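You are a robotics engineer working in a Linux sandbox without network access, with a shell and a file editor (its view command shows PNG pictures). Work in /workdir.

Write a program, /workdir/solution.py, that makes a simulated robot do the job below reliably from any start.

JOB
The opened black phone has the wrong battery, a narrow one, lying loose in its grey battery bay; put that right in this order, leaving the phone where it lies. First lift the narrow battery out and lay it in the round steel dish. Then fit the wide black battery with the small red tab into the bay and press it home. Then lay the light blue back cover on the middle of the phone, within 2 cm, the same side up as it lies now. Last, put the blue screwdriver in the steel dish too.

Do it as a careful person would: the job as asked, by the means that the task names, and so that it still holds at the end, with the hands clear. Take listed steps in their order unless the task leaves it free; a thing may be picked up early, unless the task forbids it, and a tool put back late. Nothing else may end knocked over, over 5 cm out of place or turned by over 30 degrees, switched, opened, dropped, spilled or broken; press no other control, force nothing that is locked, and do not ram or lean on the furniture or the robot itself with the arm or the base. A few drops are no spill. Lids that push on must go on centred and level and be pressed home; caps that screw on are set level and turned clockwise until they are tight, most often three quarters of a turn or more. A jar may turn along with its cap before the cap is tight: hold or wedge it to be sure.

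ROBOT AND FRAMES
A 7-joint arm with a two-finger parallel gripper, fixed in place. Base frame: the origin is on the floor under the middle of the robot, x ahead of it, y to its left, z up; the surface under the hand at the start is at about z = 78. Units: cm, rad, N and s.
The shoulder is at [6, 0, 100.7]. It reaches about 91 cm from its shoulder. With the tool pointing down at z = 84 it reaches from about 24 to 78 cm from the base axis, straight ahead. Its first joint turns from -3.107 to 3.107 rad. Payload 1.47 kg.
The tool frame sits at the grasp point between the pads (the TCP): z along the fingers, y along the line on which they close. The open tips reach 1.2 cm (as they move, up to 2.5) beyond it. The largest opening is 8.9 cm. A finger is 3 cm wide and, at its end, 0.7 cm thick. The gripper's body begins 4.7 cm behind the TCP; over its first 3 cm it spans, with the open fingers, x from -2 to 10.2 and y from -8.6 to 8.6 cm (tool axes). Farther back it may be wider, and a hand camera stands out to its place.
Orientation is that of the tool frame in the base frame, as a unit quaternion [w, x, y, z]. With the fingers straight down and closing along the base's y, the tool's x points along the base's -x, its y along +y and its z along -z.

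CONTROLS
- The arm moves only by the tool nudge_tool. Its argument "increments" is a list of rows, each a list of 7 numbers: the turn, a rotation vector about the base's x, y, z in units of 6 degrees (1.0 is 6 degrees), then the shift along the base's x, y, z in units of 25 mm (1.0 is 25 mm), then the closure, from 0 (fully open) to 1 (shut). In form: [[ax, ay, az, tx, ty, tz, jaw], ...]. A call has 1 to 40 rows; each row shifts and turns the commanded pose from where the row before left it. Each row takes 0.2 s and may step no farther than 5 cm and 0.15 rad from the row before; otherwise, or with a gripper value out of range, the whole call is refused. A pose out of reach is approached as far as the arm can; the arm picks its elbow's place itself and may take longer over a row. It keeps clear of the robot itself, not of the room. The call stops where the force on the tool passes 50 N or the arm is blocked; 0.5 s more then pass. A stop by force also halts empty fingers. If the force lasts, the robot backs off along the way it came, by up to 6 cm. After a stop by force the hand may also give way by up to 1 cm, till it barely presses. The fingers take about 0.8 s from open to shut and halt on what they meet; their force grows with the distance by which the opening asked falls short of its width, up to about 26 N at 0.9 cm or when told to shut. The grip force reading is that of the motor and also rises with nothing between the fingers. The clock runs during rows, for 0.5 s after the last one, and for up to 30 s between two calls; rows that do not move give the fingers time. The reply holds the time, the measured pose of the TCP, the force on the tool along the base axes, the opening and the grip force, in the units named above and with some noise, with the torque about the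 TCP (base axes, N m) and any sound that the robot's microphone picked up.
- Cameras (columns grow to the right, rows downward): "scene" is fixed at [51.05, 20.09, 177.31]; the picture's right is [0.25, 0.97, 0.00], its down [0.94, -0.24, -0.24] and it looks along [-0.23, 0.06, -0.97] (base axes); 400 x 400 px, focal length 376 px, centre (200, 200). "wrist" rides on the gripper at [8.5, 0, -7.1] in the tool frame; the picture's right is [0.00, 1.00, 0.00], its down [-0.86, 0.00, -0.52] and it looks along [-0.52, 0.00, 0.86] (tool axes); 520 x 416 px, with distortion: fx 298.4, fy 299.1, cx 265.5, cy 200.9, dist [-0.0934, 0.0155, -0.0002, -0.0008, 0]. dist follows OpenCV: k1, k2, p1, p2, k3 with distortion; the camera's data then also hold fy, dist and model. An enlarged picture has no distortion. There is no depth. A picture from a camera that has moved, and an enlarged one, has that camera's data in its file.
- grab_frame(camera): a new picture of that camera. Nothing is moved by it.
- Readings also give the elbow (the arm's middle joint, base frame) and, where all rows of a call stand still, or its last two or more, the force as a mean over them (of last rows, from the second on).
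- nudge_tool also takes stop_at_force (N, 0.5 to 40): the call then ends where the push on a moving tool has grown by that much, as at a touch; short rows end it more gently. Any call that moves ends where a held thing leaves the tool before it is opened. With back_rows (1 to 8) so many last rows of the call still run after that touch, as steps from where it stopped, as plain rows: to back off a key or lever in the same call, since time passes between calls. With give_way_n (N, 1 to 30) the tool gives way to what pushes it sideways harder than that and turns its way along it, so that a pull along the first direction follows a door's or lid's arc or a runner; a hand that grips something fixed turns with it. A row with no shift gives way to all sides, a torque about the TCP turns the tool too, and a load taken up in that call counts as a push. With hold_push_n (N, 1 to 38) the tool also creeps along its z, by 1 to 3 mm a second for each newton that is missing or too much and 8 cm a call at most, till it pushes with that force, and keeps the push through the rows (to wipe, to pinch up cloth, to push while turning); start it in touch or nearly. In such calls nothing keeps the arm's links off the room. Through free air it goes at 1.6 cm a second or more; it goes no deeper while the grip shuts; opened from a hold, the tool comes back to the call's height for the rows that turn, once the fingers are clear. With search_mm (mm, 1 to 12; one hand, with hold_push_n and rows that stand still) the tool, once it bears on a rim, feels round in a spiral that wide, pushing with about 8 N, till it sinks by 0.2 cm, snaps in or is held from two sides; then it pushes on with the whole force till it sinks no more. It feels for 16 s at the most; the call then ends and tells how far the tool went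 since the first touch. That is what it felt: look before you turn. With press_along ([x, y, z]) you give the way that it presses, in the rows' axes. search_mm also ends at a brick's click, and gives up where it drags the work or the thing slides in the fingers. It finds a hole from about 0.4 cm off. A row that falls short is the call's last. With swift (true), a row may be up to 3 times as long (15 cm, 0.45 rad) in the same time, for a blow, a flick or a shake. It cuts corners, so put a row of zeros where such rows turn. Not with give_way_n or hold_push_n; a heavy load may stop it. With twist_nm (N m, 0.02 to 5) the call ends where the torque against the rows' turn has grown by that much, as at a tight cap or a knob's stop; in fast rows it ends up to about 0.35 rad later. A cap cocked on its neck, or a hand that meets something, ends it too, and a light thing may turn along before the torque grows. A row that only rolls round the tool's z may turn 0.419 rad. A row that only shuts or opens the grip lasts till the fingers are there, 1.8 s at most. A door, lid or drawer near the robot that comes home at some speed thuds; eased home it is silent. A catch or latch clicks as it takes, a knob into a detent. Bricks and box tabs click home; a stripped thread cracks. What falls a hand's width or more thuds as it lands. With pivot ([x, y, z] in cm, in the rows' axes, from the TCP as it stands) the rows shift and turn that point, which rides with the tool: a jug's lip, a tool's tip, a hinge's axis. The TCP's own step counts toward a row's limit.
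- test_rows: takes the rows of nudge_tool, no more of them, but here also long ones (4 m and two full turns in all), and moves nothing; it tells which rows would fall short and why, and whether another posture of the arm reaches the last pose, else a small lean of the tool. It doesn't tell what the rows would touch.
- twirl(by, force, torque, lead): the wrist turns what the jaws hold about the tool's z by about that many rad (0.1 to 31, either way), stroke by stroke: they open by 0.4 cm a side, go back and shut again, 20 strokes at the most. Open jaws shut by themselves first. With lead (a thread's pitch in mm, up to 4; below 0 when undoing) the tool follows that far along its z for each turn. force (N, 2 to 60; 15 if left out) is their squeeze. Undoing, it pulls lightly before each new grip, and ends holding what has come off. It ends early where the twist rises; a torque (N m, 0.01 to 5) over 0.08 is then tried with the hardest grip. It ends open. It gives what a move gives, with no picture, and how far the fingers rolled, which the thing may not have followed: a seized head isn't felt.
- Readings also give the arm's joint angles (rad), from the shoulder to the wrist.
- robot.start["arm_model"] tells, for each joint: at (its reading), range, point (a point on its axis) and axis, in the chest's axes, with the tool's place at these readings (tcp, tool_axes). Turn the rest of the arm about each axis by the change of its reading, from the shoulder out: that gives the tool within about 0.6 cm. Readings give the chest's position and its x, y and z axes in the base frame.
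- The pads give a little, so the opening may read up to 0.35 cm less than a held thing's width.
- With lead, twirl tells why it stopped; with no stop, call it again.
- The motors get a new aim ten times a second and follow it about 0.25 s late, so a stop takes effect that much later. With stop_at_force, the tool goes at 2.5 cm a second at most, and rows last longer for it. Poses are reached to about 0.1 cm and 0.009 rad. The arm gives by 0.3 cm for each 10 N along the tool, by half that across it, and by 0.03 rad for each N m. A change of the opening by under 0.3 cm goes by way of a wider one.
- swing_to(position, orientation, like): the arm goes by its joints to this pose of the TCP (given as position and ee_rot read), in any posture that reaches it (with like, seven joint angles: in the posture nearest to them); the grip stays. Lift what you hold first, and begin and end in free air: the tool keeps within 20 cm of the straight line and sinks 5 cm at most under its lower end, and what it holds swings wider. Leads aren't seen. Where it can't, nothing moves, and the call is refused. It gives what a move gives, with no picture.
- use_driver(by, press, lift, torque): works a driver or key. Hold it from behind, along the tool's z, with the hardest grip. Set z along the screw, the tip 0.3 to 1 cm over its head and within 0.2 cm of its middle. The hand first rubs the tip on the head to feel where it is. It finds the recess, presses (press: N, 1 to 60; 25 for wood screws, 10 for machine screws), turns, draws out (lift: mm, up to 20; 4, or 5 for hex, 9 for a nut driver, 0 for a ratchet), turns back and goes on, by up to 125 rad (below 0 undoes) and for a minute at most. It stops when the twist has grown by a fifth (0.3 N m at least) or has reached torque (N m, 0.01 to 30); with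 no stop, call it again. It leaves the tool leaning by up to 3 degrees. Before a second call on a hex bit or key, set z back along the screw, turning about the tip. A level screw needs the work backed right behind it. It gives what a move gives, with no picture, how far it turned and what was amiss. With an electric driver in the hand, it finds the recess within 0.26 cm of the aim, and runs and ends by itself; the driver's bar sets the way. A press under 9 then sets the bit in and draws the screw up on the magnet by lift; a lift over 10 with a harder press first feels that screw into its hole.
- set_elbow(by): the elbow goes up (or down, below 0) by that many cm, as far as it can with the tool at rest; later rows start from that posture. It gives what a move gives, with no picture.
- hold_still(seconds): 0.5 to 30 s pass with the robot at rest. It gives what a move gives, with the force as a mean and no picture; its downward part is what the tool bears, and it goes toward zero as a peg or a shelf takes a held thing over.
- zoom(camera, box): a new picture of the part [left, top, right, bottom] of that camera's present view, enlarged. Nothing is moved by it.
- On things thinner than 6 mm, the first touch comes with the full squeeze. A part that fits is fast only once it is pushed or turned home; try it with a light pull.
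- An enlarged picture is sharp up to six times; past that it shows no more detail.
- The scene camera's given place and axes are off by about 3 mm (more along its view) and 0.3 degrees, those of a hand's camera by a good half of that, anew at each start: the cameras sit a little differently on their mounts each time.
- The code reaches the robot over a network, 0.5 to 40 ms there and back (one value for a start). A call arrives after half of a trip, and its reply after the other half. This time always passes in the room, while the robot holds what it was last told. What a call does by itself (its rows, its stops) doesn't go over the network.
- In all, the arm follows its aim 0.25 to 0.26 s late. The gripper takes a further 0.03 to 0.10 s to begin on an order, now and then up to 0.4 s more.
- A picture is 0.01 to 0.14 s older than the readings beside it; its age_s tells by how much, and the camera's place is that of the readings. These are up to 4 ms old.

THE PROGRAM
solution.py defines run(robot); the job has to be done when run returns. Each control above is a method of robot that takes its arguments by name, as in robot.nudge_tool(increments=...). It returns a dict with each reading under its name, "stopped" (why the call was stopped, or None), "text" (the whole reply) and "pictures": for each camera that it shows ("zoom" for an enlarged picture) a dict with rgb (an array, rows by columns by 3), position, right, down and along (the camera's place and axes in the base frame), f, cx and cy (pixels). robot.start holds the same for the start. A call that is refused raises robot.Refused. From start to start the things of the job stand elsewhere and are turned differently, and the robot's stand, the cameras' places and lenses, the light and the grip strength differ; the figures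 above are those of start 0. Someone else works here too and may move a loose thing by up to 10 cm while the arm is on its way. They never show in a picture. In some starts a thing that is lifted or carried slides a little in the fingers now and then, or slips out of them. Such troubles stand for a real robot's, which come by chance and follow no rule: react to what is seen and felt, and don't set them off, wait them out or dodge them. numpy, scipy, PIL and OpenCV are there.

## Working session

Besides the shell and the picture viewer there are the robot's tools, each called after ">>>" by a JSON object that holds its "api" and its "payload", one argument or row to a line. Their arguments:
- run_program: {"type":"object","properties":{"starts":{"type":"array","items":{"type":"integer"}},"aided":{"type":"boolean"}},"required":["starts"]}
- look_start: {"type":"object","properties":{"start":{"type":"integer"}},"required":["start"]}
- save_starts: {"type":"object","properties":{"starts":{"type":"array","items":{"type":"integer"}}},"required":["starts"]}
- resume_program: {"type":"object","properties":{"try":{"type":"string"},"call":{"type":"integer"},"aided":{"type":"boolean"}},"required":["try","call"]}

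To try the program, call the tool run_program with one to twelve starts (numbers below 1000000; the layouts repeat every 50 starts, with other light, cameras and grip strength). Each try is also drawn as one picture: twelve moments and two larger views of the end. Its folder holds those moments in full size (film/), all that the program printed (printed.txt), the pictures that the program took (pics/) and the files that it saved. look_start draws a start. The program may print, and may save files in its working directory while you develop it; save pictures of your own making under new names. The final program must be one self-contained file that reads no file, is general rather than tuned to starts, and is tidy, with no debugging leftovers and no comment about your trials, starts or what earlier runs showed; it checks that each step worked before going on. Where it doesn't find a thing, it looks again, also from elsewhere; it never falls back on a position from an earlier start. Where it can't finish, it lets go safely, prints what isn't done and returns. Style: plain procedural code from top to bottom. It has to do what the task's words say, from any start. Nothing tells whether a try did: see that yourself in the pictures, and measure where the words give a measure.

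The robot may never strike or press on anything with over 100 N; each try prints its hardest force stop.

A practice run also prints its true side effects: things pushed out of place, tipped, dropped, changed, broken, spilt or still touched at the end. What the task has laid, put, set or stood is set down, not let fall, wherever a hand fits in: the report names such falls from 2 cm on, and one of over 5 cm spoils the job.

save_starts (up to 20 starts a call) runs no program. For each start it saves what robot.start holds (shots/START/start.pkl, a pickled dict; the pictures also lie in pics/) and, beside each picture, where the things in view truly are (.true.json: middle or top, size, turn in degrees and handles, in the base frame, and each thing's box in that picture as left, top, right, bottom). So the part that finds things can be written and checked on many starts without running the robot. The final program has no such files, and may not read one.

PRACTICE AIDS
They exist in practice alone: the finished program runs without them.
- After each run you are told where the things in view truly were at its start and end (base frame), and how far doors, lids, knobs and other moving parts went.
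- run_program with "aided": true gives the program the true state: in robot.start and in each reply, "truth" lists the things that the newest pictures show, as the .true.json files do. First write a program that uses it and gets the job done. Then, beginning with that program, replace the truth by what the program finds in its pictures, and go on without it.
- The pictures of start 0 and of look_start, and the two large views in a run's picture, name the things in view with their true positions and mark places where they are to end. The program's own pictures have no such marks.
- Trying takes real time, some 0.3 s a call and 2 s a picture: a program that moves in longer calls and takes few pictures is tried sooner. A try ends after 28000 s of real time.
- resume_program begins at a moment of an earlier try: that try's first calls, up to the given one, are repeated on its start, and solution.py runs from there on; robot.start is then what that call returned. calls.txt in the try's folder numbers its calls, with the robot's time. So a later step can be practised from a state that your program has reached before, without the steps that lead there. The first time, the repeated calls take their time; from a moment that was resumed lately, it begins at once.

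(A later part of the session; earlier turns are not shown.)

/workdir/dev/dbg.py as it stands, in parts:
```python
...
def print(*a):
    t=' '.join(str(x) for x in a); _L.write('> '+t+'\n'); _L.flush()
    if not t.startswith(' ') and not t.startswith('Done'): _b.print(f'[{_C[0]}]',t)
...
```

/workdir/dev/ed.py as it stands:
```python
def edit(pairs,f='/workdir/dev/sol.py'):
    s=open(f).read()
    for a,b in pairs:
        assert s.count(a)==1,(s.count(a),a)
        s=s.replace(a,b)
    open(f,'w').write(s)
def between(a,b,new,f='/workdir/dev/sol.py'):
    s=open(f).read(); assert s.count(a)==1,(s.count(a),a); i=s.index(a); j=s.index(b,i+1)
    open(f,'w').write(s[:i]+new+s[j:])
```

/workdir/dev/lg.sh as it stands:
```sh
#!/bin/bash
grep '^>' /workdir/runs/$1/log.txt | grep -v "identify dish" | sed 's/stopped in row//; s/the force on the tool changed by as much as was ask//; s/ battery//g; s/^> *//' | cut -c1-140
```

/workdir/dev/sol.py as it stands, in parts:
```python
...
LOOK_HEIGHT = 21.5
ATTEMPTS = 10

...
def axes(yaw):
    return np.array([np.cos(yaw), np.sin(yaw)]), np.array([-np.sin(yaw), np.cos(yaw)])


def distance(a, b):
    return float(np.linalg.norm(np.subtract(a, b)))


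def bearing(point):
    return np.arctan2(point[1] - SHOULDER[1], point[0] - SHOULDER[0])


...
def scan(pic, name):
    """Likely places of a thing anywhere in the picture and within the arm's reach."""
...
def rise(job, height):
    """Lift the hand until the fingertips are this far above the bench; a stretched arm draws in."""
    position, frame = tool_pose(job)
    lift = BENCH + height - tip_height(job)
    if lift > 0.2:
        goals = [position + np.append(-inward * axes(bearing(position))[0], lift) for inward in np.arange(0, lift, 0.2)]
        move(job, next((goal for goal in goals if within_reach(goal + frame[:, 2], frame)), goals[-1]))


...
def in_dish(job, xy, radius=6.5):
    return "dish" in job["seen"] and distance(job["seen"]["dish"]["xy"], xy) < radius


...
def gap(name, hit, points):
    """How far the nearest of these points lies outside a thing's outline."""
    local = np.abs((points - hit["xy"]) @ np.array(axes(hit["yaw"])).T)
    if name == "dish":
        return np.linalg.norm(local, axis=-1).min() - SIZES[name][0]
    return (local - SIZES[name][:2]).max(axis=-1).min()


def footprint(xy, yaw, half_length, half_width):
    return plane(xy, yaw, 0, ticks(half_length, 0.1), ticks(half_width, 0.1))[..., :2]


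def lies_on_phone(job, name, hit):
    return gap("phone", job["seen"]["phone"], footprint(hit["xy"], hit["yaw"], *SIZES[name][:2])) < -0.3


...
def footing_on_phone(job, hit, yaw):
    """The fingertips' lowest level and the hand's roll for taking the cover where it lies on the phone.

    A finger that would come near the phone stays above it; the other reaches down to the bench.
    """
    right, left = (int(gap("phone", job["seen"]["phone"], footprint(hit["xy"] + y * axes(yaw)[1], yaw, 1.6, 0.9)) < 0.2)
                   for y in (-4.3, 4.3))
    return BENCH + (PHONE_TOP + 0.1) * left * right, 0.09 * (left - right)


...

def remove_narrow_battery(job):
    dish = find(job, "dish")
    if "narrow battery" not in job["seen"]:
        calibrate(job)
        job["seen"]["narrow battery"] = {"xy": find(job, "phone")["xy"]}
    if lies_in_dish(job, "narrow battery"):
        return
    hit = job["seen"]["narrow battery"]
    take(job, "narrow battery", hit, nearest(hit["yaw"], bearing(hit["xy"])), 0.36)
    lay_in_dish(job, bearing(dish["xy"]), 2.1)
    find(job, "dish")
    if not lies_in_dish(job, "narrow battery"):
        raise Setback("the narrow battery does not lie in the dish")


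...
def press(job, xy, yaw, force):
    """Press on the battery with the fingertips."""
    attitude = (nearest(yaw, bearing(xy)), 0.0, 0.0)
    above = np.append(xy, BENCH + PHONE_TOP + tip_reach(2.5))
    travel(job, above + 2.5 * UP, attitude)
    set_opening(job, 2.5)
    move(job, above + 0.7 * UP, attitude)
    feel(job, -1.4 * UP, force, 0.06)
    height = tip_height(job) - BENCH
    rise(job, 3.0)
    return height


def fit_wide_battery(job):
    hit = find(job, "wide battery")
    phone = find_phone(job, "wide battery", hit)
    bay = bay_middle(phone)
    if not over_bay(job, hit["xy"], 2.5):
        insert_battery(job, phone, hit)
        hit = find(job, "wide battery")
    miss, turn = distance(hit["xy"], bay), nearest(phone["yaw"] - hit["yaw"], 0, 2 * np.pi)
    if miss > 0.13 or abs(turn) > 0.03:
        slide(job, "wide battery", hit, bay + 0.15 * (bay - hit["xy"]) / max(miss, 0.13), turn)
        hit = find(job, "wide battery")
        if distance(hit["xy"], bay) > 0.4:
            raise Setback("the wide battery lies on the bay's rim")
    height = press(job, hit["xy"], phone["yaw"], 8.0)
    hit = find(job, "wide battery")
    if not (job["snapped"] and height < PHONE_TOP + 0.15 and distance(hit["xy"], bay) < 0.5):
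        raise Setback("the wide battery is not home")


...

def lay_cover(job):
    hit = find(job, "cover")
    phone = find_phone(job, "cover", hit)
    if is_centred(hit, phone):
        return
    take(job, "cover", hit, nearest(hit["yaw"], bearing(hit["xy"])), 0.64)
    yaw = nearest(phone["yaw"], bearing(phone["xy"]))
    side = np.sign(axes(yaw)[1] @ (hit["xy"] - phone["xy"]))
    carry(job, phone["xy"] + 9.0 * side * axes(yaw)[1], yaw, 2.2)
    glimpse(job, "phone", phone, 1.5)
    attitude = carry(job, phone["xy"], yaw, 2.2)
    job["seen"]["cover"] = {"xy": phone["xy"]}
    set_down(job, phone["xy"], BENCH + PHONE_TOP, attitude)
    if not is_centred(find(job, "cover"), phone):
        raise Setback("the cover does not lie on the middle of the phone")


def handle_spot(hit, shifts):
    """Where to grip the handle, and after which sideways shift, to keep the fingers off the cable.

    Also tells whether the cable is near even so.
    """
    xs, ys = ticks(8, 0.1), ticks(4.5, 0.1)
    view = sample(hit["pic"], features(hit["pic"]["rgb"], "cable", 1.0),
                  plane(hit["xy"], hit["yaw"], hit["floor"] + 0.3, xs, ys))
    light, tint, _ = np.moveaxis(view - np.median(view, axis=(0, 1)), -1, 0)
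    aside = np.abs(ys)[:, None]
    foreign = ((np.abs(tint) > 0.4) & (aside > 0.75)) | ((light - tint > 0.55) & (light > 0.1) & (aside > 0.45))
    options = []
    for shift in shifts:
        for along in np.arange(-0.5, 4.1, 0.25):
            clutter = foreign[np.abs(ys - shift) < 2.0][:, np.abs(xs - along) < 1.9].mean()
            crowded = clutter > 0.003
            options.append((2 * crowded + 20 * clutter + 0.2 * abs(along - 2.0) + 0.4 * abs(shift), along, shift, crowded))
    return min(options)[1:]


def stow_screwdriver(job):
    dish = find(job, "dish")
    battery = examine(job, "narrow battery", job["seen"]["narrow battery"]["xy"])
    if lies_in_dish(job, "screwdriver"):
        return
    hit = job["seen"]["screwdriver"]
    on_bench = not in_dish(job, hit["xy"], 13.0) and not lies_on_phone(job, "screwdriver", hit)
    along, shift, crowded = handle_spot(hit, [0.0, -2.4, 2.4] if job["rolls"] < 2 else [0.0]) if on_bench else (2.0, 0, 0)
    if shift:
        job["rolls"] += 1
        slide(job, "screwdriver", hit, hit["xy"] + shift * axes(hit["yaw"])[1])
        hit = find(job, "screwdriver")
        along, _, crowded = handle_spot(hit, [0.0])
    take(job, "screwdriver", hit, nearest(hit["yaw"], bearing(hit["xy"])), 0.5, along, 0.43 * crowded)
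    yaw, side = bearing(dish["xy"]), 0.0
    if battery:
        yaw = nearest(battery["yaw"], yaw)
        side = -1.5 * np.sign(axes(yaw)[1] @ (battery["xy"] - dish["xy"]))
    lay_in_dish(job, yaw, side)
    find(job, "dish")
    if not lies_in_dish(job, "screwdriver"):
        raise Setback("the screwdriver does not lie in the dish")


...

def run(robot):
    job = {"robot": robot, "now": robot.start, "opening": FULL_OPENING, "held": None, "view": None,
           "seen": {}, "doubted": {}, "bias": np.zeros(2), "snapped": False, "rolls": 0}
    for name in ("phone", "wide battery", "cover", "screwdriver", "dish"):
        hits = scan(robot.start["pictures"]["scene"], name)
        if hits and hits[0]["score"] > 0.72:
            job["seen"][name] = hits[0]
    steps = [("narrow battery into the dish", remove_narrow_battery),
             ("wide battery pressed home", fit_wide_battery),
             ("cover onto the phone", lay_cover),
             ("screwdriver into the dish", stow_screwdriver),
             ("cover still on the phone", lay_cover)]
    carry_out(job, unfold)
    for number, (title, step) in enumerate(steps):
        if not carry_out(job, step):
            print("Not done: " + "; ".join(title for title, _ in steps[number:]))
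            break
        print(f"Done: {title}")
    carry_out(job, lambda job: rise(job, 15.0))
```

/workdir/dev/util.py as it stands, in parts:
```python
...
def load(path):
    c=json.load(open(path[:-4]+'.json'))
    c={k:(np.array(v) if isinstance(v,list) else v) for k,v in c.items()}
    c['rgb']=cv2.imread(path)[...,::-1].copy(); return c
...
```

>>> {"api": "run_program", "payload": {
  "starts": [20,22,25,26,27,28,30,31,32,39],
  "aided": true
}}

```text
start 20: the program ran to its end; ended at 333 s after 107 calls; force stops 0; side effects: none; picture: runs/026_start20/film.png
truly, at the start (base frame, cm): thin old battery middle [33.9, 48.1, 78.5], turned -45.0 degrees; steel parts dish middle [60.7, 6.1, 80.1], turned 113.0 degrees; opened phone middle [33.9, 48.1, 78.4], turned -45.0 degrees; phone back cover middle [6.5, 54.9, 78.3], turned -45.0 degrees; blue screwdriver middle [49.8, 54.3, 78.5], turned -110.0 degrees; phone battery middle [38.9, 34.6, 78.2], turned -45.0 degrees; board cover middle [37.6, 51.7, 78.6], turned -45.0 degrees
truly, at the end (base frame, cm): thin old battery middle [60.6, 8.3, 78.6], turned -82.0 degrees; steel parts dish middle [60.7, 6.0, 80.1], turned 113.0 degrees; phone back cover middle [33.9, 48.1, 79.1], turned -45.0 degrees; blue screwdriver middle [60.7, 4.7, 78.9], turned -83.0 degrees; charging cable middle [48.0, 56.0, 78.2]; label backing strip middle [58.8, 66.3, 78.0]; rubber band middle [64.7, 58.3, 80.4], turned -17.0 degrees; rubber band middle [64.4, 59.5, 80.2], turned -45.0 degrees; yellow parts tray middle [67.0, 56.7, 79.0], turned -48.0 degrees; short old battery middle [68.3, 56.6, 79.5], turned -43.0 degrees; speaker frame middle [67.4, 60.2, 80.5], turned -17.0 degrees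; flex cable middle [65.4, 65.5, 79.1], turned -48.0 degrees; plastic pry tool middle [65.8, 65.6, 78.8], turned -25.0 degrees; old toothbrush middle [67.3, 66.7, 79.1], turned -38.0 degrees; spares case middle [72.1, 55.2, 80.5], turned -62.0 degrees; big old battery middle [70.9, 60.7, 80.1], turned -48.0 degrees
truly, parts that move: phone power button slides from 0 (shut) to 1 (open) mm: -0 at the start, -0 to -0 on the way, -0 at the end
[107] calls 107 cpu 141

start 22: the program ran to its end; ended at 504 s after 172 calls; force stops 0; side effects: none; picture: runs/026_start22/film.png
truly, at the start (base frame, cm): thin old battery middle [26.8, 48.1, 78.5], turned -45.0 degrees; steel parts dish middle [56.5, 4.3, 80.1], turned 147.0 degrees; opened phone middle [26.9, 48.1, 78.4], turned -45.0 degrees; phone back cover middle [1.7, 61.0, 78.3], turned -45.0 degrees; blue screwdriver middle [53.9, 40.8, 78.5], turned -108.0 degrees; board cover middle [30.5, 51.7, 78.6], turned -45.0 degrees; phone battery middle [31.8, 34.7, 78.2], turned -45.0 degrees; charging cable middle [40.9, 56.1, 78.2]; tape scrap middle [20.4, 85.5, 78.8], turned -63.0 degrees; flex cable middle [17.7, 86.2, 78.6], turned -66.0 degrees; fine tweezers middle [19.0, 85.8, 78.2], turned 102.0 degrees; shield can middle [23.6, 86.0, 78.4], turned -71.0 degrees; shield can middle [20.3, 87.2, 79.1], turned -63.0 degrees; black tweezers middle [18.7, 87.2, 78.5], turned 100.0 degrees; flex cable middle [24.8, 86.5, 78.7], turned -81.0 degrees
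truly, at the end (base frame, cm): thin old battery middle [56.4, 6.5, 78.6], turned -85.0 degrees; steel parts dish middle [56.5, 4.3, 80.1], turned 147.0 degrees; phone back cover middle [27.0, 48.2, 79.1], turned -45.0 degrees; blue screwdriver middle [56.5, 2.8, 78.9], turned -85.0 degrees; charging cable middle [40.9, 56.1, 78.2]; rubber band middle [57.6, 58.3, 80.4], turned -17.0 degrees; label backing strip middle [51.7, 66.4, 78.0]; yellow parts tray middle [59.9, 56.7, 79.0], turned -48.0 degrees; short old battery middle [61.2, 56.6, 79.5], turned -43.0 degrees; speaker frame middle [60.3, 60.2, 80.5], turned -17.0 degrees; plastic pry tool middle [58.7, 65.6, 78.8], turned -25.0 degrees; old toothbrush middle [60.2, 66.7, 79.1], turned -38.0 degrees; spares case middle [65.1, 55.2, 80.5], turned -62.0 degrees; big old battery middle [63.8, 60.7, 80.1], turned -48.0 degrees; tape scrap middle [20.4, 85.5, 78.8], turned -63.0 degrees; shield can middle [23.6, 86.0, 78.4], turned -71.0 degrees
truly, parts that move: phone power button slides from 0 (shut) to 1 (open) mm: -0 at the start, -0 to -0 on the way, -0 at the end; charger switch turns from -9 (shut) to 9 (open) degrees: -9 at the start, -9 to -9 on the way, -9 at the end
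[21] Setback: the narrow battery left the fingers
[29] slide narrow battery [32.86, 40.94] -> [35.86, 40.94] 0.0
[35] Setback: there was no room for the fingers round the narrow battery
[79] Setback: the wide battery left the fingers
[87] slide wide battery [30.52, 41.01] -> [32.02, 38.42] 0.0
[93] Setback: there was no room for the fingers round the wide battery
[172] calls 172 cpu 197

start 25: the program ran to its end; ended at 385 s after 121 calls; force stops 0; side effects: none; picture: runs/026_start25/film.png
truly, at the start (base frame, cm): thin old battery middle [33.9, 48.1, 78.5], turned -45.0 degrees; steel parts dish middle [55.8, 11.5, 80.1], turned 49.0 degrees; opened phone middle [33.9, 48.1, 78.4], turned -45.0 degrees; phone back cover middle [1.6, 59.9, 78.3], turned -45.0 degrees; blue screwdriver middle [64.9, 35.5, 78.5], turned -125.0 degrees; phone battery middle [38.9, 34.7, 78.2], turned -45.0 degrees; board cover middle [37.5, 51.7, 78.6], turned -45.0 degrees; charging cable middle [48.0, 56.1, 78.2]; rubber band middle [64.7, 58.3, 80.4], turned -17.0 degrees; rubber band middle [64.3, 59.6, 80.2], turned -45.0 degrees; label backing strip middle [58.8, 66.4, 78.0]
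truly, at the end (base frame, cm): thin old battery middle [55.4, 13.5, 78.6], turned -77.0 degrees; steel parts dish middle [55.8, 11.5, 80.1], turned 49.0 degrees; phone back cover middle [34.0, 48.2, 79.1], turned -45.0 degrees; blue screwdriver middle [56.2, 10.1, 78.9], turned -167.0 degrees; charging cable middle [48.0, 56.1, 78.2]; label backing strip middle [58.8, 66.4, 78.0]; rubber band middle [64.7, 58.3, 80.4], turned -17.0 degrees; rubber band middle [64.3, 59.6, 80.2], turned -45.0 degrees; yellow parts tray middle [67.0, 56.7, 79.0], turned -48.0 degrees; short old battery middle [68.3, 56.6, 79.5], turned -43.0 degrees; speaker frame middle [67.4, 60.2, 80.5], turned -17.0 degrees; flex cable middle [65.4, 65.5, 79.1], turned -48.0 degrees; plastic pry tool middle [65.7, 65.6, 78.8], turned -25.0 degrees; old toothbrush middle [67.3, 66.7, 79.1], turned -38.0 degrees; spares case middle [72.1, 55.2, 80.5], turned -62.0 degrees; big old battery middle [70.9, 60.7, 80.1], turned -48.0 degrees
truly, parts that move: phone power button slides from 0 (shut) to 1 (open) mm: -0 at the start, -0 to -0 on the way, -0 at the end
[50] slide wide battery [33.08, 47.49] -> [33.37, 47.55] -0.8
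[93] slide screwdriver [64.92, 35.53] -> [66.32, 37.48] 0.0
[121] calls 121 cpu 151

start 26: the program ran to its end; ended at 354 s after 120 calls; force stops 0; side effects: none; picture: runs/026_start26/film.png
truly, at the start (base frame, cm): thin old battery middle [33.9, 48.1, 78.5], turned -45.0 degrees; steel parts dish middle [66.7, 9.8, 80.1], turned 26.0 degrees; opened phone middle [33.9, 48.1, 78.4], turned -45.0 degrees; phone back cover middle [17.0, 49.1, 78.3], turned -45.0 degrees; blue screwdriver middle [53.1, 21.2, 78.5], turned -112.0 degrees; phone battery middle [38.9, 34.7, 78.2], turned -45.0 degrees; board cover middle [37.5, 51.7, 78.6], turned -45.0 degrees
truly, at the end (base frame, cm): thin old battery middle [66.5, 12.2, 78.6], turned -80.0 degrees; steel parts dish middle [66.8, 9.9, 80.1], turned 26.0 degrees; phone back cover middle [34.0, 48.2, 79.1], turned -45.0 degrees; blue screwdriver middle [67.1, 8.5, 78.9], turned -80.0 degrees; charging cable middle [48.0, 56.1, 78.2]; label backing strip middle [58.8, 66.4, 78.0]; rubber band middle [64.7, 58.3, 80.4], turned -17.0 degrees; rubber band middle [64.3, 59.6, 80.2], turned -45.0 degrees; yellow parts tray middle [67.0, 56.7, 79.0], turned -48.0 degrees; short old battery middle [68.3, 56.6, 79.5], turned -43.0 degrees; speaker frame middle [67.4, 60.2, 80.5], turned -17.0 degrees; plastic pry tool middle [65.7, 65.6, 78.8], turned -25.0 degrees; old toothbrush middle [67.3, 66.7, 79.1], turned -38.0 degrees; spares case middle [72.1, 55.2, 80.5], turned -62.0 degrees; big old battery middle [70.9, 60.7, 80.1], turned -48.0 degrees; white backing plate middle [71.4, 61.8, 81.1], turned 3.0 degrees
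truly, parts that move: phone power button slides from 0 (shut) to 1 (open) mm: -0 at the start, -0 to -0 on the way, -0 at the end
[42] Setback: the wide battery left the fingers
[120] calls 120 cpu 151

start 27: the program ran to its end; ended at 318 s after 108 calls; force stops 0; side effects: none; picture: runs/026_start27/film.png
truly, at the start (base frame, cm): thin old battery middle [30.4, 44.5, 78.5], turned -45.0 degrees; steel parts dish middle [50.2, 24.1, 80.1], turned -56.0 degrees; opened phone middle [30.4, 44.6, 78.4], turned -45.0 degrees; phone back cover middle [1.7, 52.0, 78.3], turned -45.0 degrees; blue screwdriver middle [40.1, 39.8, 78.5], turned 110.0 degrees; board cover middle [34.0, 48.2, 78.6], turned -45.0 degrees; phone battery middle [35.3, 31.1, 78.2], turned -45.0 degrees; charging cable middle [44.5, 52.5, 78.2]; flex cable middle [21.2, 82.7, 78.6], turned -66.0 degrees; tape scrap middle [24.0, 81.9, 78.8], turned -64.0 degrees; flex cable middle [23.8, 82.2, 78.6], turned -63.0 degrees; fine tweezers middle [22.6, 82.3, 78.2], turned 102.0 degrees; shield can middle [23.9, 83.7, 79.1], turned -63.0 degrees; black tweezers middle [22.2, 83.7, 78.5], turned 100.0 degrees
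truly, at the end (base frame, cm): thin old battery middle [49.1, 26.0, 78.6], turned -61.0 degrees; steel parts dish middle [50.2, 24.1, 80.1], turned -56.0 degrees; phone back cover middle [30.2, 44.3, 79.1], turned -45.0 degrees; blue screwdriver middle [51.1, 23.0, 78.9], turned 117.0 degrees; charging cable middle [44.5, 52.5, 78.2]; label backing strip middle [55.3, 62.8, 78.0]; rubber band middle [61.2, 54.8, 80.4], turned -17.0 degrees; rubber band middle [60.8, 56.0, 80.2], turned -45.0 degrees; yellow parts tray middle [63.5, 53.1, 79.0], turned -48.0 degrees; short old battery middle [64.7, 53.1, 79.5], turned -43.0 degrees; speaker frame middle [63.8, 56.7, 80.5], turned -17.0 degrees; old toothbrush middle [63.7, 63.2, 79.1], turned -38.0 degrees; spares case middle [68.6, 51.7, 80.5], turned -62.0 degrees; big old battery middle [67.3, 57.2, 80.1], turned -48.0 degrees
truly, parts that move: phone power button slides from 0 (shut) to 1 (open) mm: -0 at the start, -0 to -0 on the way, -0 at the end
[108] calls 108 cpu 140

start 28: the program ran to its end; ended at 315 s after 103 calls; force stops 0; side effects: none; picture: runs/026_start28/film.png
truly, at the start (base frame, cm): thin old battery middle [37.4, 44.5, 78.5], turned -45.0 degrees; steel parts dish middle [55.0, 10.2, 80.1], turned -157.0 degrees; opened phone middle [37.5, 44.6, 78.4], turned -45.0 degrees; phone back cover middle [15.0, 54.0, 78.3], turned -45.0 degrees; blue screwdriver middle [29.4, 32.8, 78.5], turned -63.0 degrees; phone battery middle [42.4, 31.1, 78.2], turned -45.0 degrees; phone power button middle [40.9, 42.8, 78.4], slid to -0.0 (shut 0.0, open 0.1); board cover middle [41.1, 48.2, 78.6], turned -45.0 degrees; charging cable middle [51.6, 52.5, 78.2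]
truly, at the end (base frame, cm): thin old battery middle [54.6, 12.2, 78.6], turned -78.0 degrees; steel parts dish middle [55.0, 10.2, 80.1], turned -157.0 degrees; phone back cover middle [37.5, 44.5, 79.1], turned -45.0 degrees; blue screwdriver middle [55.4, 8.9, 78.9], turned -78.0 degrees; charging cable middle [51.6, 52.5, 78.2]; label backing strip middle [62.3, 62.8, 78.0]; rubber band middle [68.3, 54.8, 80.4], turned -17.0 degrees; rubber band middle [67.9, 56.0, 80.2], turned -45.0 degrees; yellow parts tray middle [70.5, 53.1, 79.0], turned -48.0 degrees; short old battery middle [71.8, 53.1, 79.5], turned -43.0 degrees; speaker frame middle [70.9, 56.7, 80.5], turned -17.0 degrees; flex cable middle [68.9, 62.0, 79.1], turned -48.0 degrees; plastic pry tool middle [69.3, 62.1, 78.8], turned -25.0 degrees; old toothbrush middle [70.8, 63.2, 79.1], turned -38.0 degrees; spares case middle [75.7, 51.7, 80.5], turned -62.0 degrees; big old battery middle [74.4, 57.2, 80.1], turned -48.0 degrees
truly, parts that move: phone power button slides from 0 (shut) to 1 (open) mm: -0 at the start, -0 to -0 on the way, -0 at the end
[103] calls 103 cpu 139

start 30: the program ran to its end; ended at 368 s after 128 calls; force stops 0; side effects: none; picture: runs/026_start30/film.png
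truly, at the start (base frame, cm): thin old battery middle [41.0, 48.1, 78.5], turned -45.0 degrees; steel parts dish middle [64.6, 15.1, 80.1], turned -76.0 degrees; opened phone middle [41.0, 48.1, 78.4], turned -45.0 degrees; phone back cover middle [14.5, 71.3, 78.3], turned -45.0 degrees; blue screwdriver middle [35.0, 35.2, 78.5], turned -43.0 degrees; phone battery middle [45.9, 34.7, 78.2], turned -45.0 degrees
truly, at the end (base frame, cm): thin old battery middle [63.9, 17.3, 78.6], turned -75.0 degrees; steel parts dish middle [64.6, 15.1, 80.1], turned -76.0 degrees; phone back cover middle [40.9, 48.2, 79.1], turned -44.0 degrees; blue screwdriver middle [64.9, 13.7, 78.9], turned -76.0 degrees; charging cable middle [55.1, 56.1, 78.2]; usb plug middle [26.9, 78.6, 110.0], turned 153.0 degrees; label backing strip middle [65.9, 66.4, 78.0]; earbud middle [29.2, 79.3, 112.1], turned 175.0 degrees; yellow parts tray middle [74.1, 56.7, 79.0], turned -48.0 degrees; speaker frame middle [74.4, 60.2, 80.5], turned -17.0 degrees; short old battery middle [75.3, 56.6, 79.5], turned -43.0 degrees; neckband pod middle [25.8, 84.5, 105.9], turned -174.0 degrees; plastic pry tool middle [72.8, 65.6, 78.8], turned -25.0 degrees; old toothbrush middle [74.3, 66.7, 79.1], turned -38.0 degrees; shield can middle [37.8, 86.0, 78.4], turned -71.0 degrees; fine tweezers middle [33.2, 85.9, 78.2], turned 102.0 degrees
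truly, parts that move: phone power button slides from 0 (shut) to 1 (open) mm: -0 at the start, -0 to -0 on the way, -0 at the end
[47] Setback: the wide battery left the fingers
[128] calls 128 cpu 155

start 31: the program ran to its end; ended at 565 s after 204 calls; force stops 0; side effects: none; picture: runs/026_start31/film.png
truly, at the start (base frame, cm): thin old battery middle [37.4, 44.5, 78.5], turned -45.0 degrees; steel parts dish middle [64.9, 4.1, 80.1], turned -39.0 degrees; opened phone middle [37.5, 44.6, 78.4], turned -45.0 degrees; phone back cover middle [17.0, 62.0, 78.3], turned -45.0 degrees; blue screwdriver middle [51.2, 30.1, 78.5], turned -51.0 degrees; phone battery middle [42.4, 31.1, 78.2], turned -45.0 degrees
truly, at the end (base frame, cm): thin old battery middle [64.7, 6.4, 78.6], turned -86.0 degrees; steel parts dish middle [64.9, 4.2, 80.1], turned -39.0 degrees; phone back cover middle [37.8, 44.9, 79.1], turned -45.0 degrees; blue screwdriver middle [65.0, 2.7, 78.9], turned -86.0 degrees; charging cable middle [51.6, 52.5, 78.2]; label backing strip middle [62.3, 62.8, 78.0]; rubber band middle [68.3, 54.8, 80.4], turned -17.0 degrees; rubber band middle [67.9, 56.0, 80.2], turned -45.0 degrees; yellow parts tray middle [70.5, 53.1, 79.0], turned -48.0 degrees; speaker frame middle [70.9, 56.7, 80.5], turned -17.0 degrees; short old battery middle [71.8, 53.1, 79.5], turned -43.0 degrees; plastic pry tool middle [69.3, 62.1, 78.8], turned -25.0 degrees; old toothbrush middle [70.8, 63.2, 79.1], turned -38.0 degrees; spares case middle [75.7, 51.7, 80.5], turned -62.0 degrees; big old battery middle [74.4, 57.2, 80.1], turned -48.0 degrees; white backing plate middle [74.9, 58.2, 81.1], turned 3.0 degrees
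truly, parts that move: phone power button slides from 0 (shut) to 1 (open) mm: -0 at the start, -0 to -0 on the way, -0 at the end; charger switch turns from -9 (shut) to 9 (open) degrees: -9 at the start, -9 to -9 on the way, -9 at the end
[21] Setback: the narrow battery left the fingers
[27] slide narrow battery [36.55, 45.24] -> [36.79, 43.94] 3.0
[33] Setback: there was no room for the fingers round the narrow battery
[40] slide narrow battery [36.56, 44.56] -> [36.79, 43.94] 1.0
[46] Setback: there was no room for the fingers round the narrow battery
[53] slide narrow battery [36.7, 44.31] -> [36.79, 43.94] 0.0
[59] Setback: there was no room for the fingers round the narrow battery
[74] Setback: the narrow battery left the fingers
[80] slide narrow battery [39.01, 41.79] -> [44.65, 39.74] 0.0
[86] Setback: there was no room for the fingers round the narrow battery
[100] Setback: the narrow battery left the fingers
[204] calls 204 cpu 180

start 32: the program ran to its end; ended at 433 s after 151 calls; force stops 0; side effects: none; picture: runs/026_start32/film.png
truly, at the start (base frame, cm): thin old battery middle [33.9, 48.1, 78.5], turned -45.0 degrees; steel parts dish middle [63.4, 10.6, 80.1], turned -73.0 degrees; opened phone middle [33.9, 48.1, 78.4], turned -45.0 degrees; phone back cover middle [2.8, 68.0, 78.3], turned -45.0 degrees; blue screwdriver middle [59.8, 44.8, 78.5], turned 121.0 degrees; masking tape roll middle [13.1, 87.9, 95.3], turned 51.0 degrees; board cover middle [37.6, 51.7, 78.6], turned -45.0 degrees; phone battery middle [38.9, 34.6, 78.2], turned -45.0 degrees; flex cable middle [24.8, 86.2, 78.6], turned -66.0 degrees
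truly, at the end (base frame, cm): thin old battery middle [63.2, 12.8, 78.6], turned -80.0 degrees; steel parts dish middle [63.4, 10.6, 80.1], turned -73.0 degrees; phone back cover middle [34.0, 48.2, 79.1], turned -45.0 degrees; blue screwdriver middle [63.7, 9.2, 78.9], turned 100.0 degrees; charging cable middle [48.0, 56.0, 78.2]; rubber band middle [64.7, 58.3, 80.4], turned -17.0 degrees; label backing strip middle [58.8, 66.3, 78.0]; rubber band middle [64.3, 59.6, 80.2], turned -45.0 degrees; yellow parts tray middle [67.0, 56.7, 79.0], turned -48.0 degrees; short old battery middle [68.3, 56.6, 79.5], turned -43.0 degrees; speaker frame middle [67.4, 60.2, 80.5], turned -19.0 degrees; plastic pry tool middle [65.8, 65.6, 78.8], turned -25.0 degrees; old toothbrush middle [67.3, 66.7, 79.1], turned -38.0 degrees; spares case middle [72.2, 55.2, 80.4], turned -62.0 degrees; tape scrap middle [27.5, 85.5, 78.8], turned -64.0 degrees; big old battery middle [70.9, 60.7, 80.1], turned -48.0 degrees
truly, parts that move: charger switch turns from -9 (shut) to 9 (open) degrees: -9 at the start, -9 to -9 on the way, -9 at the end; phone power button slides from 0 (shut) to 1 (open) mm: -0 at the start, -0 to -0 on the way, -0 at the end
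[24] Setback: the narrow battery left the fingers
[32] slide narrow battery [37.33, 43.27] -> [41.83, 43.27] 0.0
[38] Setback: there was no room for the fingers round the narrow battery
[88] slide wide battery [33.19, 47.27] -> [33.36, 47.54] -0.3
[151] calls 151 cpu 158

start 39: the program ran to its end; ended at 425 s after 143 calls; force stops 0; side effects: none; picture: runs/026_start39/film.png
truly, at the start (base frame, cm): thin old battery middle [33.9, 48.1, 78.5], turned -45.0 degrees; steel parts dish middle [54.4, 14.8, 80.1], turned 92.0 degrees; opened phone middle [33.9, 48.1, 78.4], turned -45.0 degrees; phone back cover middle [12.3, 63.9, 78.3], turned -45.0 degrees; blue screwdriver middle [59.0, 35.0, 78.5], turned 38.0 degrees; phone battery middle [38.9, 34.7, 78.2], turned -45.0 degrees
truly, at the end (base frame, cm): thin old battery middle [53.8, 16.9, 78.6], turned -73.0 degrees; steel parts dish middle [54.4, 14.9, 80.1], turned 92.0 degrees; phone back cover middle [34.1, 48.0, 79.1], turned -44.0 degrees; blue screwdriver middle [54.9, 13.4, 78.9], turned 106.0 degrees; charging cable middle [48.0, 56.1, 78.2]; rubber band middle [64.7, 58.3, 80.4], turned -17.0 degrees; label backing strip middle [58.8, 66.4, 78.0]; rubber band middle [64.3, 59.6, 80.2], turned -45.0 degrees; yellow parts tray middle [67.0, 56.7, 79.0], turned -48.0 degrees; short old battery middle [68.3, 56.6, 79.5], turned -43.0 degrees; speaker frame middle [67.4, 60.2, 80.5], turned -17.0 degrees; flex cable middle [65.4, 65.5, 79.1], turned -48.0 degrees; plastic pry tool middle [65.7, 65.6, 78.8], turned -25.0 degrees; old toothbrush middle [67.3, 66.7, 79.1], turned -38.0 degrees; spares case middle [72.1, 55.2, 80.5], turned -62.0 degrees; tape scrap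 middle [27.5, 85.5, 78.8], turned -63.0 degrees
truly, parts that move: phone power button slides from 0 (shut) to 1 (open) mm: -0 at the start, -0 to -0 on the way, -0 at the end; charger switch turns from -9 (shut) to 9 (open) degrees: -9 at the start, -9 to -9 on the way, -9 at the end
[21] Setback: the narrow battery left the fingers
[87] Setback: the cover left the fingers
[103] Setback: the cover left the fingers
[113] slide screwdriver [58.95, 35.02] -> [57.1, 33.49] 0.0
[143] calls 143 cpu 171
```

```bash
cd /workdir; cat > dev/g14.py <<'E'
import sys,pickle,glob,json,numpy as np,cv2
from multiprocessing import Pool
sys.path.insert(0,'dev'); import sol; from sol import *
cv2.setNumThreads(1)
N={'phone':'opened phone','wide battery':'phone battery','cover':'phone back cover','screwdriver':'blue screwdriver','dish':'steel parts dish'}
def f(n):
    s=pickle.load(open(f'shots/{n}/start.pkl','rb'))
    T={}
    for j in glob.glob(f'shots/{n}/pics/*.true.json'):
        d=json.load(open(j))
        for t in (d if isinstance(d,list) else d.get('things',d.get('truth',[]))): T[t['name']]=t
    out={}
    for k,v in N.items():
        h=scan(s['pictures']['scene'],k)
        if h:
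            ok=v in T and distance(h[0]['xy'],T[v]['centre'][:2])<3
            out[k]=(round(h[0]['score'],2),ok,v in T,np.round(h[0]['xy']).tolist())
        else: out[k]=(0,False,v in T,None)
    return n,out,[s[k] for k in s if 'chest' in k and 'pos' in k],T.get('opened phone',{}).get('centre')
if __name__=='__main__':
    R=Pool(2).map(f,range(40),1)
    for k in N:
        print(k,'true',sorted(r[1][k][0] for r in R if r[1][k][1])[:8],'false',[(r[0],)+r[1][k] for r in R if not r[1][k][1]])
    print({str(r[2]) for r in R}); print({r[3][2] for r in R if r[3]})
E
time timeout 570 python3 dev/g14.py
```

```text
phone true [0.8, 0.81, 0.81, 0.83, 0.84, 0.84, 0.84, 0.85] false []
wide battery true [0.79, 0.85, 0.88, 0.88, 0.9, 0.91, 0.91, 0.91] false [(35, 0, False, True, None), (37, 0.92, False, False, [39.0, 42.0])]
cover true [0.63, 0.77, 0.78, 0.85, 0.86, 0.89, 0.91, 0.93] false []
screwdriver true [0.87, 0.87, 0.88, 0.89, 0.89, 0.9, 0.9, 0.9] false [(7, 0.75, False, True, [35.0, 25.0])]
dish true [0.81, 0.87, 0.88, 0.89, 0.9, 0.92, 0.93, 0.93] false [(33, 0.63, False, True, [21.0, 52.0])]
{'[[-0.01, 0.0, 100.7]]', '[[0.02, -0.02, 100.69]]', '[[0.0, -0.0, 100.69]]', '[[0.01, -0.0, 100.7]]', '[[-0.01, -0.01, 100.71]]', '[[-0.02, -0.01, 100.71]]', '[[0.02, -0.01, 100.7]]', '[[-0.01, 0.0, 100.68]]', '[[0.01, 0.0, 100.71]]', '[[-0.0, 0.01, 100.71]]', '[[-0.0, 0.0, 100.68]]', '[[0.02, 0.04, 100.7]]', '[[-0.01, 0.01, 100.7]]', '[[0.01, 0.01, 100.69]]', '[[0.02, -0.01, 100.71]]', '[[-0.0, -0.01, 100.7]]', '[[-0.0, 0.01, 100.69]]', '[[0.02, 0.02, 100.7]]', '[[0.0, -0.02, 100.7]]', '[[0.01, 0.0, 100.69]]', '[[-0.0, 0.0, 100.69]]', '[[-0.01, -0.0, 100.69]]', '[[0.0, -0.01, 100.69]]', '[[-0.01, -0.0, 100.7]]', '[[-0.01, 0.0, 100.69]]', '[[0.01, -0.01, 100.69]]', '[[0.0, -0.01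, 100.7]]', '[[0.0, -0.01, 100.68]]', '[[0.01, -0.02, 100.69]]', '[[-0.01, -0.01, 100.7]]', '[[0.01, 0.02, 100.71]]', '[[0.02, -0.01, 100.69]]', '[[0.01, 0.01, 100.68]]'}
{78.4}
real	8m20.925s
user	16m27.358s
sys	0m3.481s
```

```bash
cd /workdir; for r in runs/025_* runs/026_*; do echo -n "$r: "; grep -i "snap" $r/log.txt | cut -c1-220 | sed 's/stopped in row//; s/the force on the tool changed by as much as was ask/F/' | tr '\n' '|'; echo; done; grep -h "not home" runs/*/log.txt | wc -l; grep -B14 -A4 -i snap runs/026_start20/log.txt | cut -c1-180
```

```text
runs/025_start10: >   [55] stop  20: F ['heard: snap'] [33.45, 40.46, 81.2] 2.55 [-0.5, -0.2, 0.9]|
runs/025_start11: >   [56] stop  16: F ['heard: snap'] [33.27, 40.53, 81.21] 2.49 [0.0, -0.3, 0.7]|
runs/025_start12: >   [56] stop  19: F ['heard: snap'] [33.14, 40.4, 81.21] 2.45 [-0.4, -1.1, 2.0]|
runs/025_start15: >   [58] stop  19: F ['heard: snap'] [33.22, 47.62, 81.22] 2.56 [-0.3, -0.5, 1.1]|
runs/025_start17: >   [74] stop  22: F ['heard: snap'] [33.35, 47.48, 81.21] 2.49 [-0.5, -0.5, 0.7]|
runs/025_start18: >   [70] stop  ['heard: snap'] [29.66, 43.97, 81.22] 2.03 [-0.7, -1.4, 3.6]|
runs/025_start3: >   [55] stop  36: F ['heard: snap'] [52.01, 15.1, 81.2] 1.94 [-0.5, 0.8, -0.2]|
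runs/025_start4: >   [114] stop  21: F ['heard: snap'] [36.91, 51.11, 81.22] 2.48 [0.1, 0.4, 1.6]|
runs/025_start6: >   [90] stop  36: F ['heard: snap'] [33.43, 54.46, 81.22] 1.98 [-0.2, 0.6, 0.8]|
runs/025_start8: >   [81] stop  ['heard: snap'] [25.97, 47.74, 81.2] 1.92 [-1.7, -1.4, 4.3]|
runs/026_start20: >   [57] stop  19: F ['heard: snap'] [33.31, 47.62, 81.21] 2.47 [-0.5, -0.4, 1.5]|
runs/026_start22: >   [118] stop  18: F ['heard: snap'] [26.04, 47.43, 81.21] 2.52 [0.8, -1.0, 0.3]|
runs/026_start25: >   [54] stop  36: F ['heard: snap'] [33.16, 47.59, 81.24] 1.94 [0.9, -0.7, 1.7]|
runs/026_start26: >   [68] stop  19: F ['heard: snap'] [33.22, 47.48, 81.22] 2.53 [-0.7, -1.9, 1.2]|
runs/026_start27: >   [58] stop  21: F ['heard: snap'] [29.57, 44.04, 81.21] 2.51 [0.1, -0.8, 1.8]|
runs/026_start28: >   [54] stop  20: F ['heard: snap'] [36.93, 43.8, 81.22] 2.56 [-0.9, -1.6, 0.3]|
runs/026_start30: >   [75] stop  19: F ['heard: snap'] [40.35, 47.73, 81.22] 2.5 [-0.1, -0.5, 0.7]|
runs/026_start31: >   [152] stop  19: F ['heard: snap'] [36.95, 44.06, 81.22] 2.59 [0.2, -0.2, 0.6]|
runs/026_start32: >   [92] stop  35: F ['heard: snap'] [33.15, 47.29, 81.21] 1.94 [0.1, -0.7, 0.2]|
runs/026_start39: >   [72] stop  21: F ['heard: snap'] [33.32, 47.46, 81.19] 2.52 [-0.3, -0.2, 1.4]|
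8
>   [47] glimpse phone [0.0, 0.0] 0.89
48 nudge n3 d[-0.03, 0.01, -0.77] jaw0.43 -> [33.33, 47.51, 81.01] w6.11 g28.0 f[-0.5, -0.3, -1.3] q[1.1, 0.5, -0.0, 1.9, 0.0, 0.8, 0.3] 
49 nudge n27 d[0.0, 0.0, -1.6] jaw0.43 -> [33.31, 47.61, 80.76] w6.11 g27.8 f[-0.3, 0.1, 0.4] q[1.1, 0.5, -0.0, 1.9, 0.0, 0.8, 0.3] stopped in row 7: the force on the tool changed 
>   [49] stop stopped in row 7: the force on the tool changed by as much as was aske [] [33.31, 47.61, 80.76] 6.11 [-0.3, 0.1, 0.4]
>   [49] let go wide battery [33.3, 47.61] under 78.66 tip 78.67 ([33.3, 47.6, 78.9], 0)
50 nudge n3 d[0.0, 0.0, 0.0] jaw0.22 -> [33.27, 47.59, 80.75] w6.99 g0.1 f[-0.5, -0.2, 0.0] q[1.1, 0.5, -0.0, 1.9, 0.0, 0.8, 0.3] 
51 nudge n3 d[0.0, 0.0, 2.15] jaw0.22 -> [33.27, 47.6, 82.96] w6.91 g0.0 f[-0.5, 0.2, 0.0] q[1.1, 0.4, -0.0, 1.9, 0.0, 0.8, 0.3] 
52 nudge n12 d[-1.79, -3.23, 6.07] jaw0.00 -> [31.47, 44.31, 89.06] w8.89 g0.0 f[0.5, -0.1, -0.3] q[1.0, 0.0, 0.0, 2.5, 0.0, 0.1, -0.0] 
53 zoom wrist
>   [53] identify wide battery 0.77 1 [33.22, 47.61] ([-0.08, 0.01], 0.0) 78.68
54 nudge n11 d[1.75, 3.3, -5.35] jaw0.00 -> [33.19, 47.6, 83.73] w8.89 g0.1 f[0.3, -0.1, 0.3] q[1.1, 0.4, -0.0, 1.9, 0.0, 0.8, 0.3] 
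55 nudge n3 d[0.0, 0.0, 0.0] jaw0.72 -> [33.19, 47.6, 83.73] w2.47 g0.1 f[-0.3, -0.5, 0.0] q[1.1, 0.4, -0.0, 1.9, 0.0, 0.8, 0.3] 
56 nudge n3 d[0.03, 0.01, -1.82] jaw0.72 -> [33.24, 47.52, 81.91] w2.47 g0.0 f[0.0, -0.2, 0.5] q[1.1, 0.4, -0.0, 1.9, 0.0, 0.8, 0.3] 
57 nudge n24 d[0.0, 0.0, -1.4] jaw0.72 -> [33.31, 47.62, 81.21] w2.47 g0.0 f[-0.5, -0.4, 1.5] q[1.1, 0.5, -0.0, 1.9, -0.0, 0.8, 0.3] stopped in row 19: the force on the tool change
>   [57] stop stopped in row 19: the force on the tool changed by as much as was ask ['heard: snap'] [33.31, 47.62, 81.21] 2.47 [-0.5, -0.4, 1.5]
58 nudge n3 d[0.0, 0.0, 2.33] jaw0.72 -> [33.26, 47.65, 83.55] w2.47 g0.0 f[0.1, 0.7, 0.4] q[1.1, 0.4, 0.0, 1.9, -0.0, 0.8, 0.3] 
59 nudge n12 d[-1.83, -3.18, 5.48] jaw0.00 -> [31.38, 44.44, 89.11] w8.89 g0.0 f[0.4, 0.0, 0.6] q[1.0, 0.0, 0.0, 2.5, 0.0, 0.1, -0.0] 
60 zoom wrist
>   [60] identify wide battery 0.77 1 [33.31, 47.58] ([-0.09, 0.08], 0.0) 78.68
```

```bash
cd /workdir; grep -c "not home" runs/*/log.txt | grep -v ":0"; for f in $(grep -l "not home" runs/*/log.txt | tail -2); do echo $f; grep -B9 -m1 "not home" $f | cut -c1-170; done; awk 'length>118{print FILENAME": "FNR": "length}' dev/sol.py
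```

```text
runs/015_start3/log.txt:6
runs/015_start5/log.txt:1
runs/016_start16/log.txt:1
runs/015_start5/log.txt
94 nudge n11 d[1.81, 3.02, -5.38] jaw0.00 -> [33.43, 47.39, 83.62] w8.88 g0.0 f[0.0, -0.1, -0.4] t[-0.02, 0.01, 0.0] 
95 nudge n3 d[0.0, 0.0, 0.0] jaw0.72 -> [33.42, 47.38, 83.62] w2.49 g0.0 f[1.4, 1.0, 0.5] t[0.0, 0.0, 0.04] 
96 nudge n3 d[-0.04, 0.07, -1.71] jaw0.72 -> [33.35, 47.41, 81.87] w2.49 g0.1 f[-0.2, 0.8, -0.5] t[0.01, 0.0, 0.03] 
97 nudge n24 d[0.0, 0.0, -1.4] jaw0.72 -> [33.38, 47.47, 81.19] w2.49 g0.0 f[-0.5, -0.6, 1.6] t[-0.04, -0.01, -0.02] stopped in row 21: the force on the tool changed by a
>   [97] stop stopped in row 21: the force on the tool changed by as much as was ask [] [33.38, 47.47, 81.19] 2.49 [-0.5, -0.6, 1.6]
98 nudge n3 d[0.0, 0.0, 2.34] jaw0.72 -> [33.32, 47.47, 83.56] w2.49 g0.1 f[0.9, 0.5, -0.4] t[-0.05, 0.01, 0.02] 
99 nudge n11 d[-1.47, -3.19, 5.47] jaw0.00 -> [31.87, 44.23, 88.9] w8.86 g0.1 f[1.1, 0.4, 0.3] t[0.01, -0.01, 0.01] 
100 zoom wrist
>   [100] identify wide battery 0.77 1 [33.67, 47.45] ([-0.03, -0.05], 0.0) 78.68
> Setback: the wide battery is not home
runs/016_start16/log.txt
55 nudge n11 d[2.08, 2.78, -5.22] jaw0.00 -> [37.04, 50.72, 83.81] w8.87 g0.0 f[0.1, 0.2, -0.1] t[0.01, 0.01, -0.03] 
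56 nudge n3 d[0.0, 0.0, 0.0] jaw0.72 -> [37.04, 50.72, 83.82] w2.56 g0.1 f[-0.5, -0.9, -0.1] t[-0.02, 0.01, 0.03] 
57 nudge n3 d[0.06, 0.06, -1.91] jaw0.72 -> [37.1, 50.81, 81.86] w2.56 g0.1 f[0.5, 0.0, -0.3] t[0.01, -0.03, 0.01] 
58 nudge n24 d[0.0, 0.0, -1.4] jaw0.72 -> [37.18, 50.9, 81.18] w2.56 g0.1 f[-0.9, -1.3, 1.4] t[-0.04, 0.0, -0.02] stopped in row 21: the force on the tool changed by as m
>   [58] stop stopped in row 21: the force on the tool changed by as much as was ask [] [37.18, 50.9, 81.18] 2.56 [-0.9, -1.3, 1.4]
59 nudge n3 d[0.0, 0.0, 2.35] jaw0.72 -> [37.21, 50.82, 83.57] w2.56 g0.2 f[0.1, 0.2, -0.1] t[0.0, 0.02, 0.03] 
60 nudge n11 d[-2.0, -3.12, 5.46] jaw0.00 -> [35.13, 47.77, 88.92] w8.91 g0.1 f[-0.7, 0.0, -0.3] t[0.02, 0.03, -0.02] 
61 zoom wrist
>   [61] identify wide battery 0.79 1 [37.13, 50.86] ([0.03, -0.04], -0.2) 78.68
> Setback: the wide battery is not home
dev/sol.py: 350: 120
dev/sol.py: 682: 120
dev/sol.py: 907: 123
dev/sol.py: 918: 122
```

```bash
cd /workdir/dev; python3 - <<'E'
from ed import *
edit([('ATTEMPTS = 10','ATTEMPTS = 16'),
('''    if miss > 0.13 or abs(turn) > 0.03:
''','''    if miss > 0.13 or abs(turn) > 0.03 or (job["presses"] and not job["snapped"]):
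'''),
('''    height = press(job, hit["xy"], phone["yaw"], 8.0)
''','''    height = press(job, hit["xy"], phone["yaw"], min(8.0 + 4.0 * job["presses"], 20.0))
    job["presses"] += 1
'''),
('''"snapped": False, "rolls": 0}''','''"snapped": False, "presses": 0, "rolls": 0}'''),
('''hits[0]["score"] > 0.72''','''hits[0]["score"] > 0.77'''),
('''        goals = [position + np.append(-inward * axes(bearing(position))[0], lift) for inward in np.arange(0, lift, 0.2)]
''','''        outward = axes(bearing(position))[0]
        goals = [position + np.append(-drawn_in * outward, lift) for drawn_in in np.arange(0, lift, 0.2)]
'''),
('''    right, left = (int(gap("phone", job["seen"]["phone"], footprint(hit["xy"] + y * axes(yaw)[1], yaw, 1.6, 0.9)) < 0.2)
                   for y in (-4.3, 4.3))
''','''    fingers = [footprint(hit["xy"] + y * axes(yaw)[1], yaw, 1.6, 0.9) for y in (-4.3, 4.3)]
    right, left = (int(gap("phone", job["seen"]["phone"], finger) < 0.2) for finger in fingers)
'''),
('''            options.append((2 * crowded + 20 * clutter + 0.2 * abs(along - 2.0) + 0.4 * abs(shift), along, shift, crowded))
''','''            cost = 2 * crowded + 20 * clutter + 0.2 * abs(along - 2.0) + 0.4 * abs(shift)
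            options.append((cost, along, shift, crowded))
'''),
('''    on_bench = not in_dish(job, hit["xy"], 13.0) and not lies_on_phone(job, "screwdriver", hit)
    along, shift, crowded = handle_spot(hit, [0.0, -2.4, 2.4] if job["rolls"] < 2 else [0.0]) if on_bench else (2.0, 0, 0)
''','''    along, shift, crowded = 2.0, 0.0, False
    if not in_dish(job, hit["xy"], 13.0) and not lies_on_phone(job, "screwdriver", hit):
        along, shift, crowded = handle_spot(hit, [0.0, -2.4, 2.4] if job["rolls"] < 2 else [0.0])
'''),
('''def remove_narrow_battery(job):
''','''def remove_narrow_battery(job):
    """Lift the narrow battery out of the bay and lay it in the dish."""
'''),
('''def fit_wide_battery(job):
''','''def fit_wide_battery(job):
    """Set the wide battery in the bay, centre it and press until it has snapped in and lies flush."""
'''),
('''def lay_cover(job):
''','''def lay_cover(job):
    """Lay the cover on the middle of the phone, unless it lies there already."""
'''),
('''def stow_screwdriver(job):
''','''def stow_screwdriver(job):
    """Lay the screwdriver in the dish beside the battery, rolling it off the cable first if need be."""
'''),
('''def run(robot):
''','''def run(robot):
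    """Note where the scene camera shows the things, then do the steps in their order."""
'''),
('''    """Press on the battery with the fingertips."""''','''    """Press on the battery with the fingertips, and tell how high above the bench they stopped."""'''),
])
E
python3 - <<'E'
import ast,re,collections
s=open('/workdir/dev/sol.py').read(); t=ast.parse(s)
names=collections.Counter(n.id for n in ast.walk(t) if isinstance(n,ast.Name) and isinstance(n.ctx,ast.Load))
for n in t.body:
    if isinstance(n,(ast.FunctionDef,ast.ClassDef)) and not names[n.name]: print('unused',n.name)
    if isinstance(n,ast.Assign):
        for m in ast.walk(n.targets[0]):
            if isinstance(m,ast.Name) and not names[m.id]: print('unused',m.id)
    if isinstance(n,ast.FunctionDef):
        st={m.id for m in ast.walk(n) if isinstance(m,ast.Name) and isinstance(m.ctx,ast.Store)}|{a.arg for a in n.args.args}
        ld={m.id for m in ast.walk(n) if isinstance(m,ast.Name) and isinstance(m.ctx,ast.Load)}
        if st-ld-{'_'}: print(n.name,st-ld-{'_'})
print(max(len(l) for l in s.split('\n')), re.findall(r'open\(|truth|pickle|\bstart \d',s))
E
cp sol.py ../solution.py; cd ..; python3 -c "import solution"
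```

```text
unused run
115 []
```

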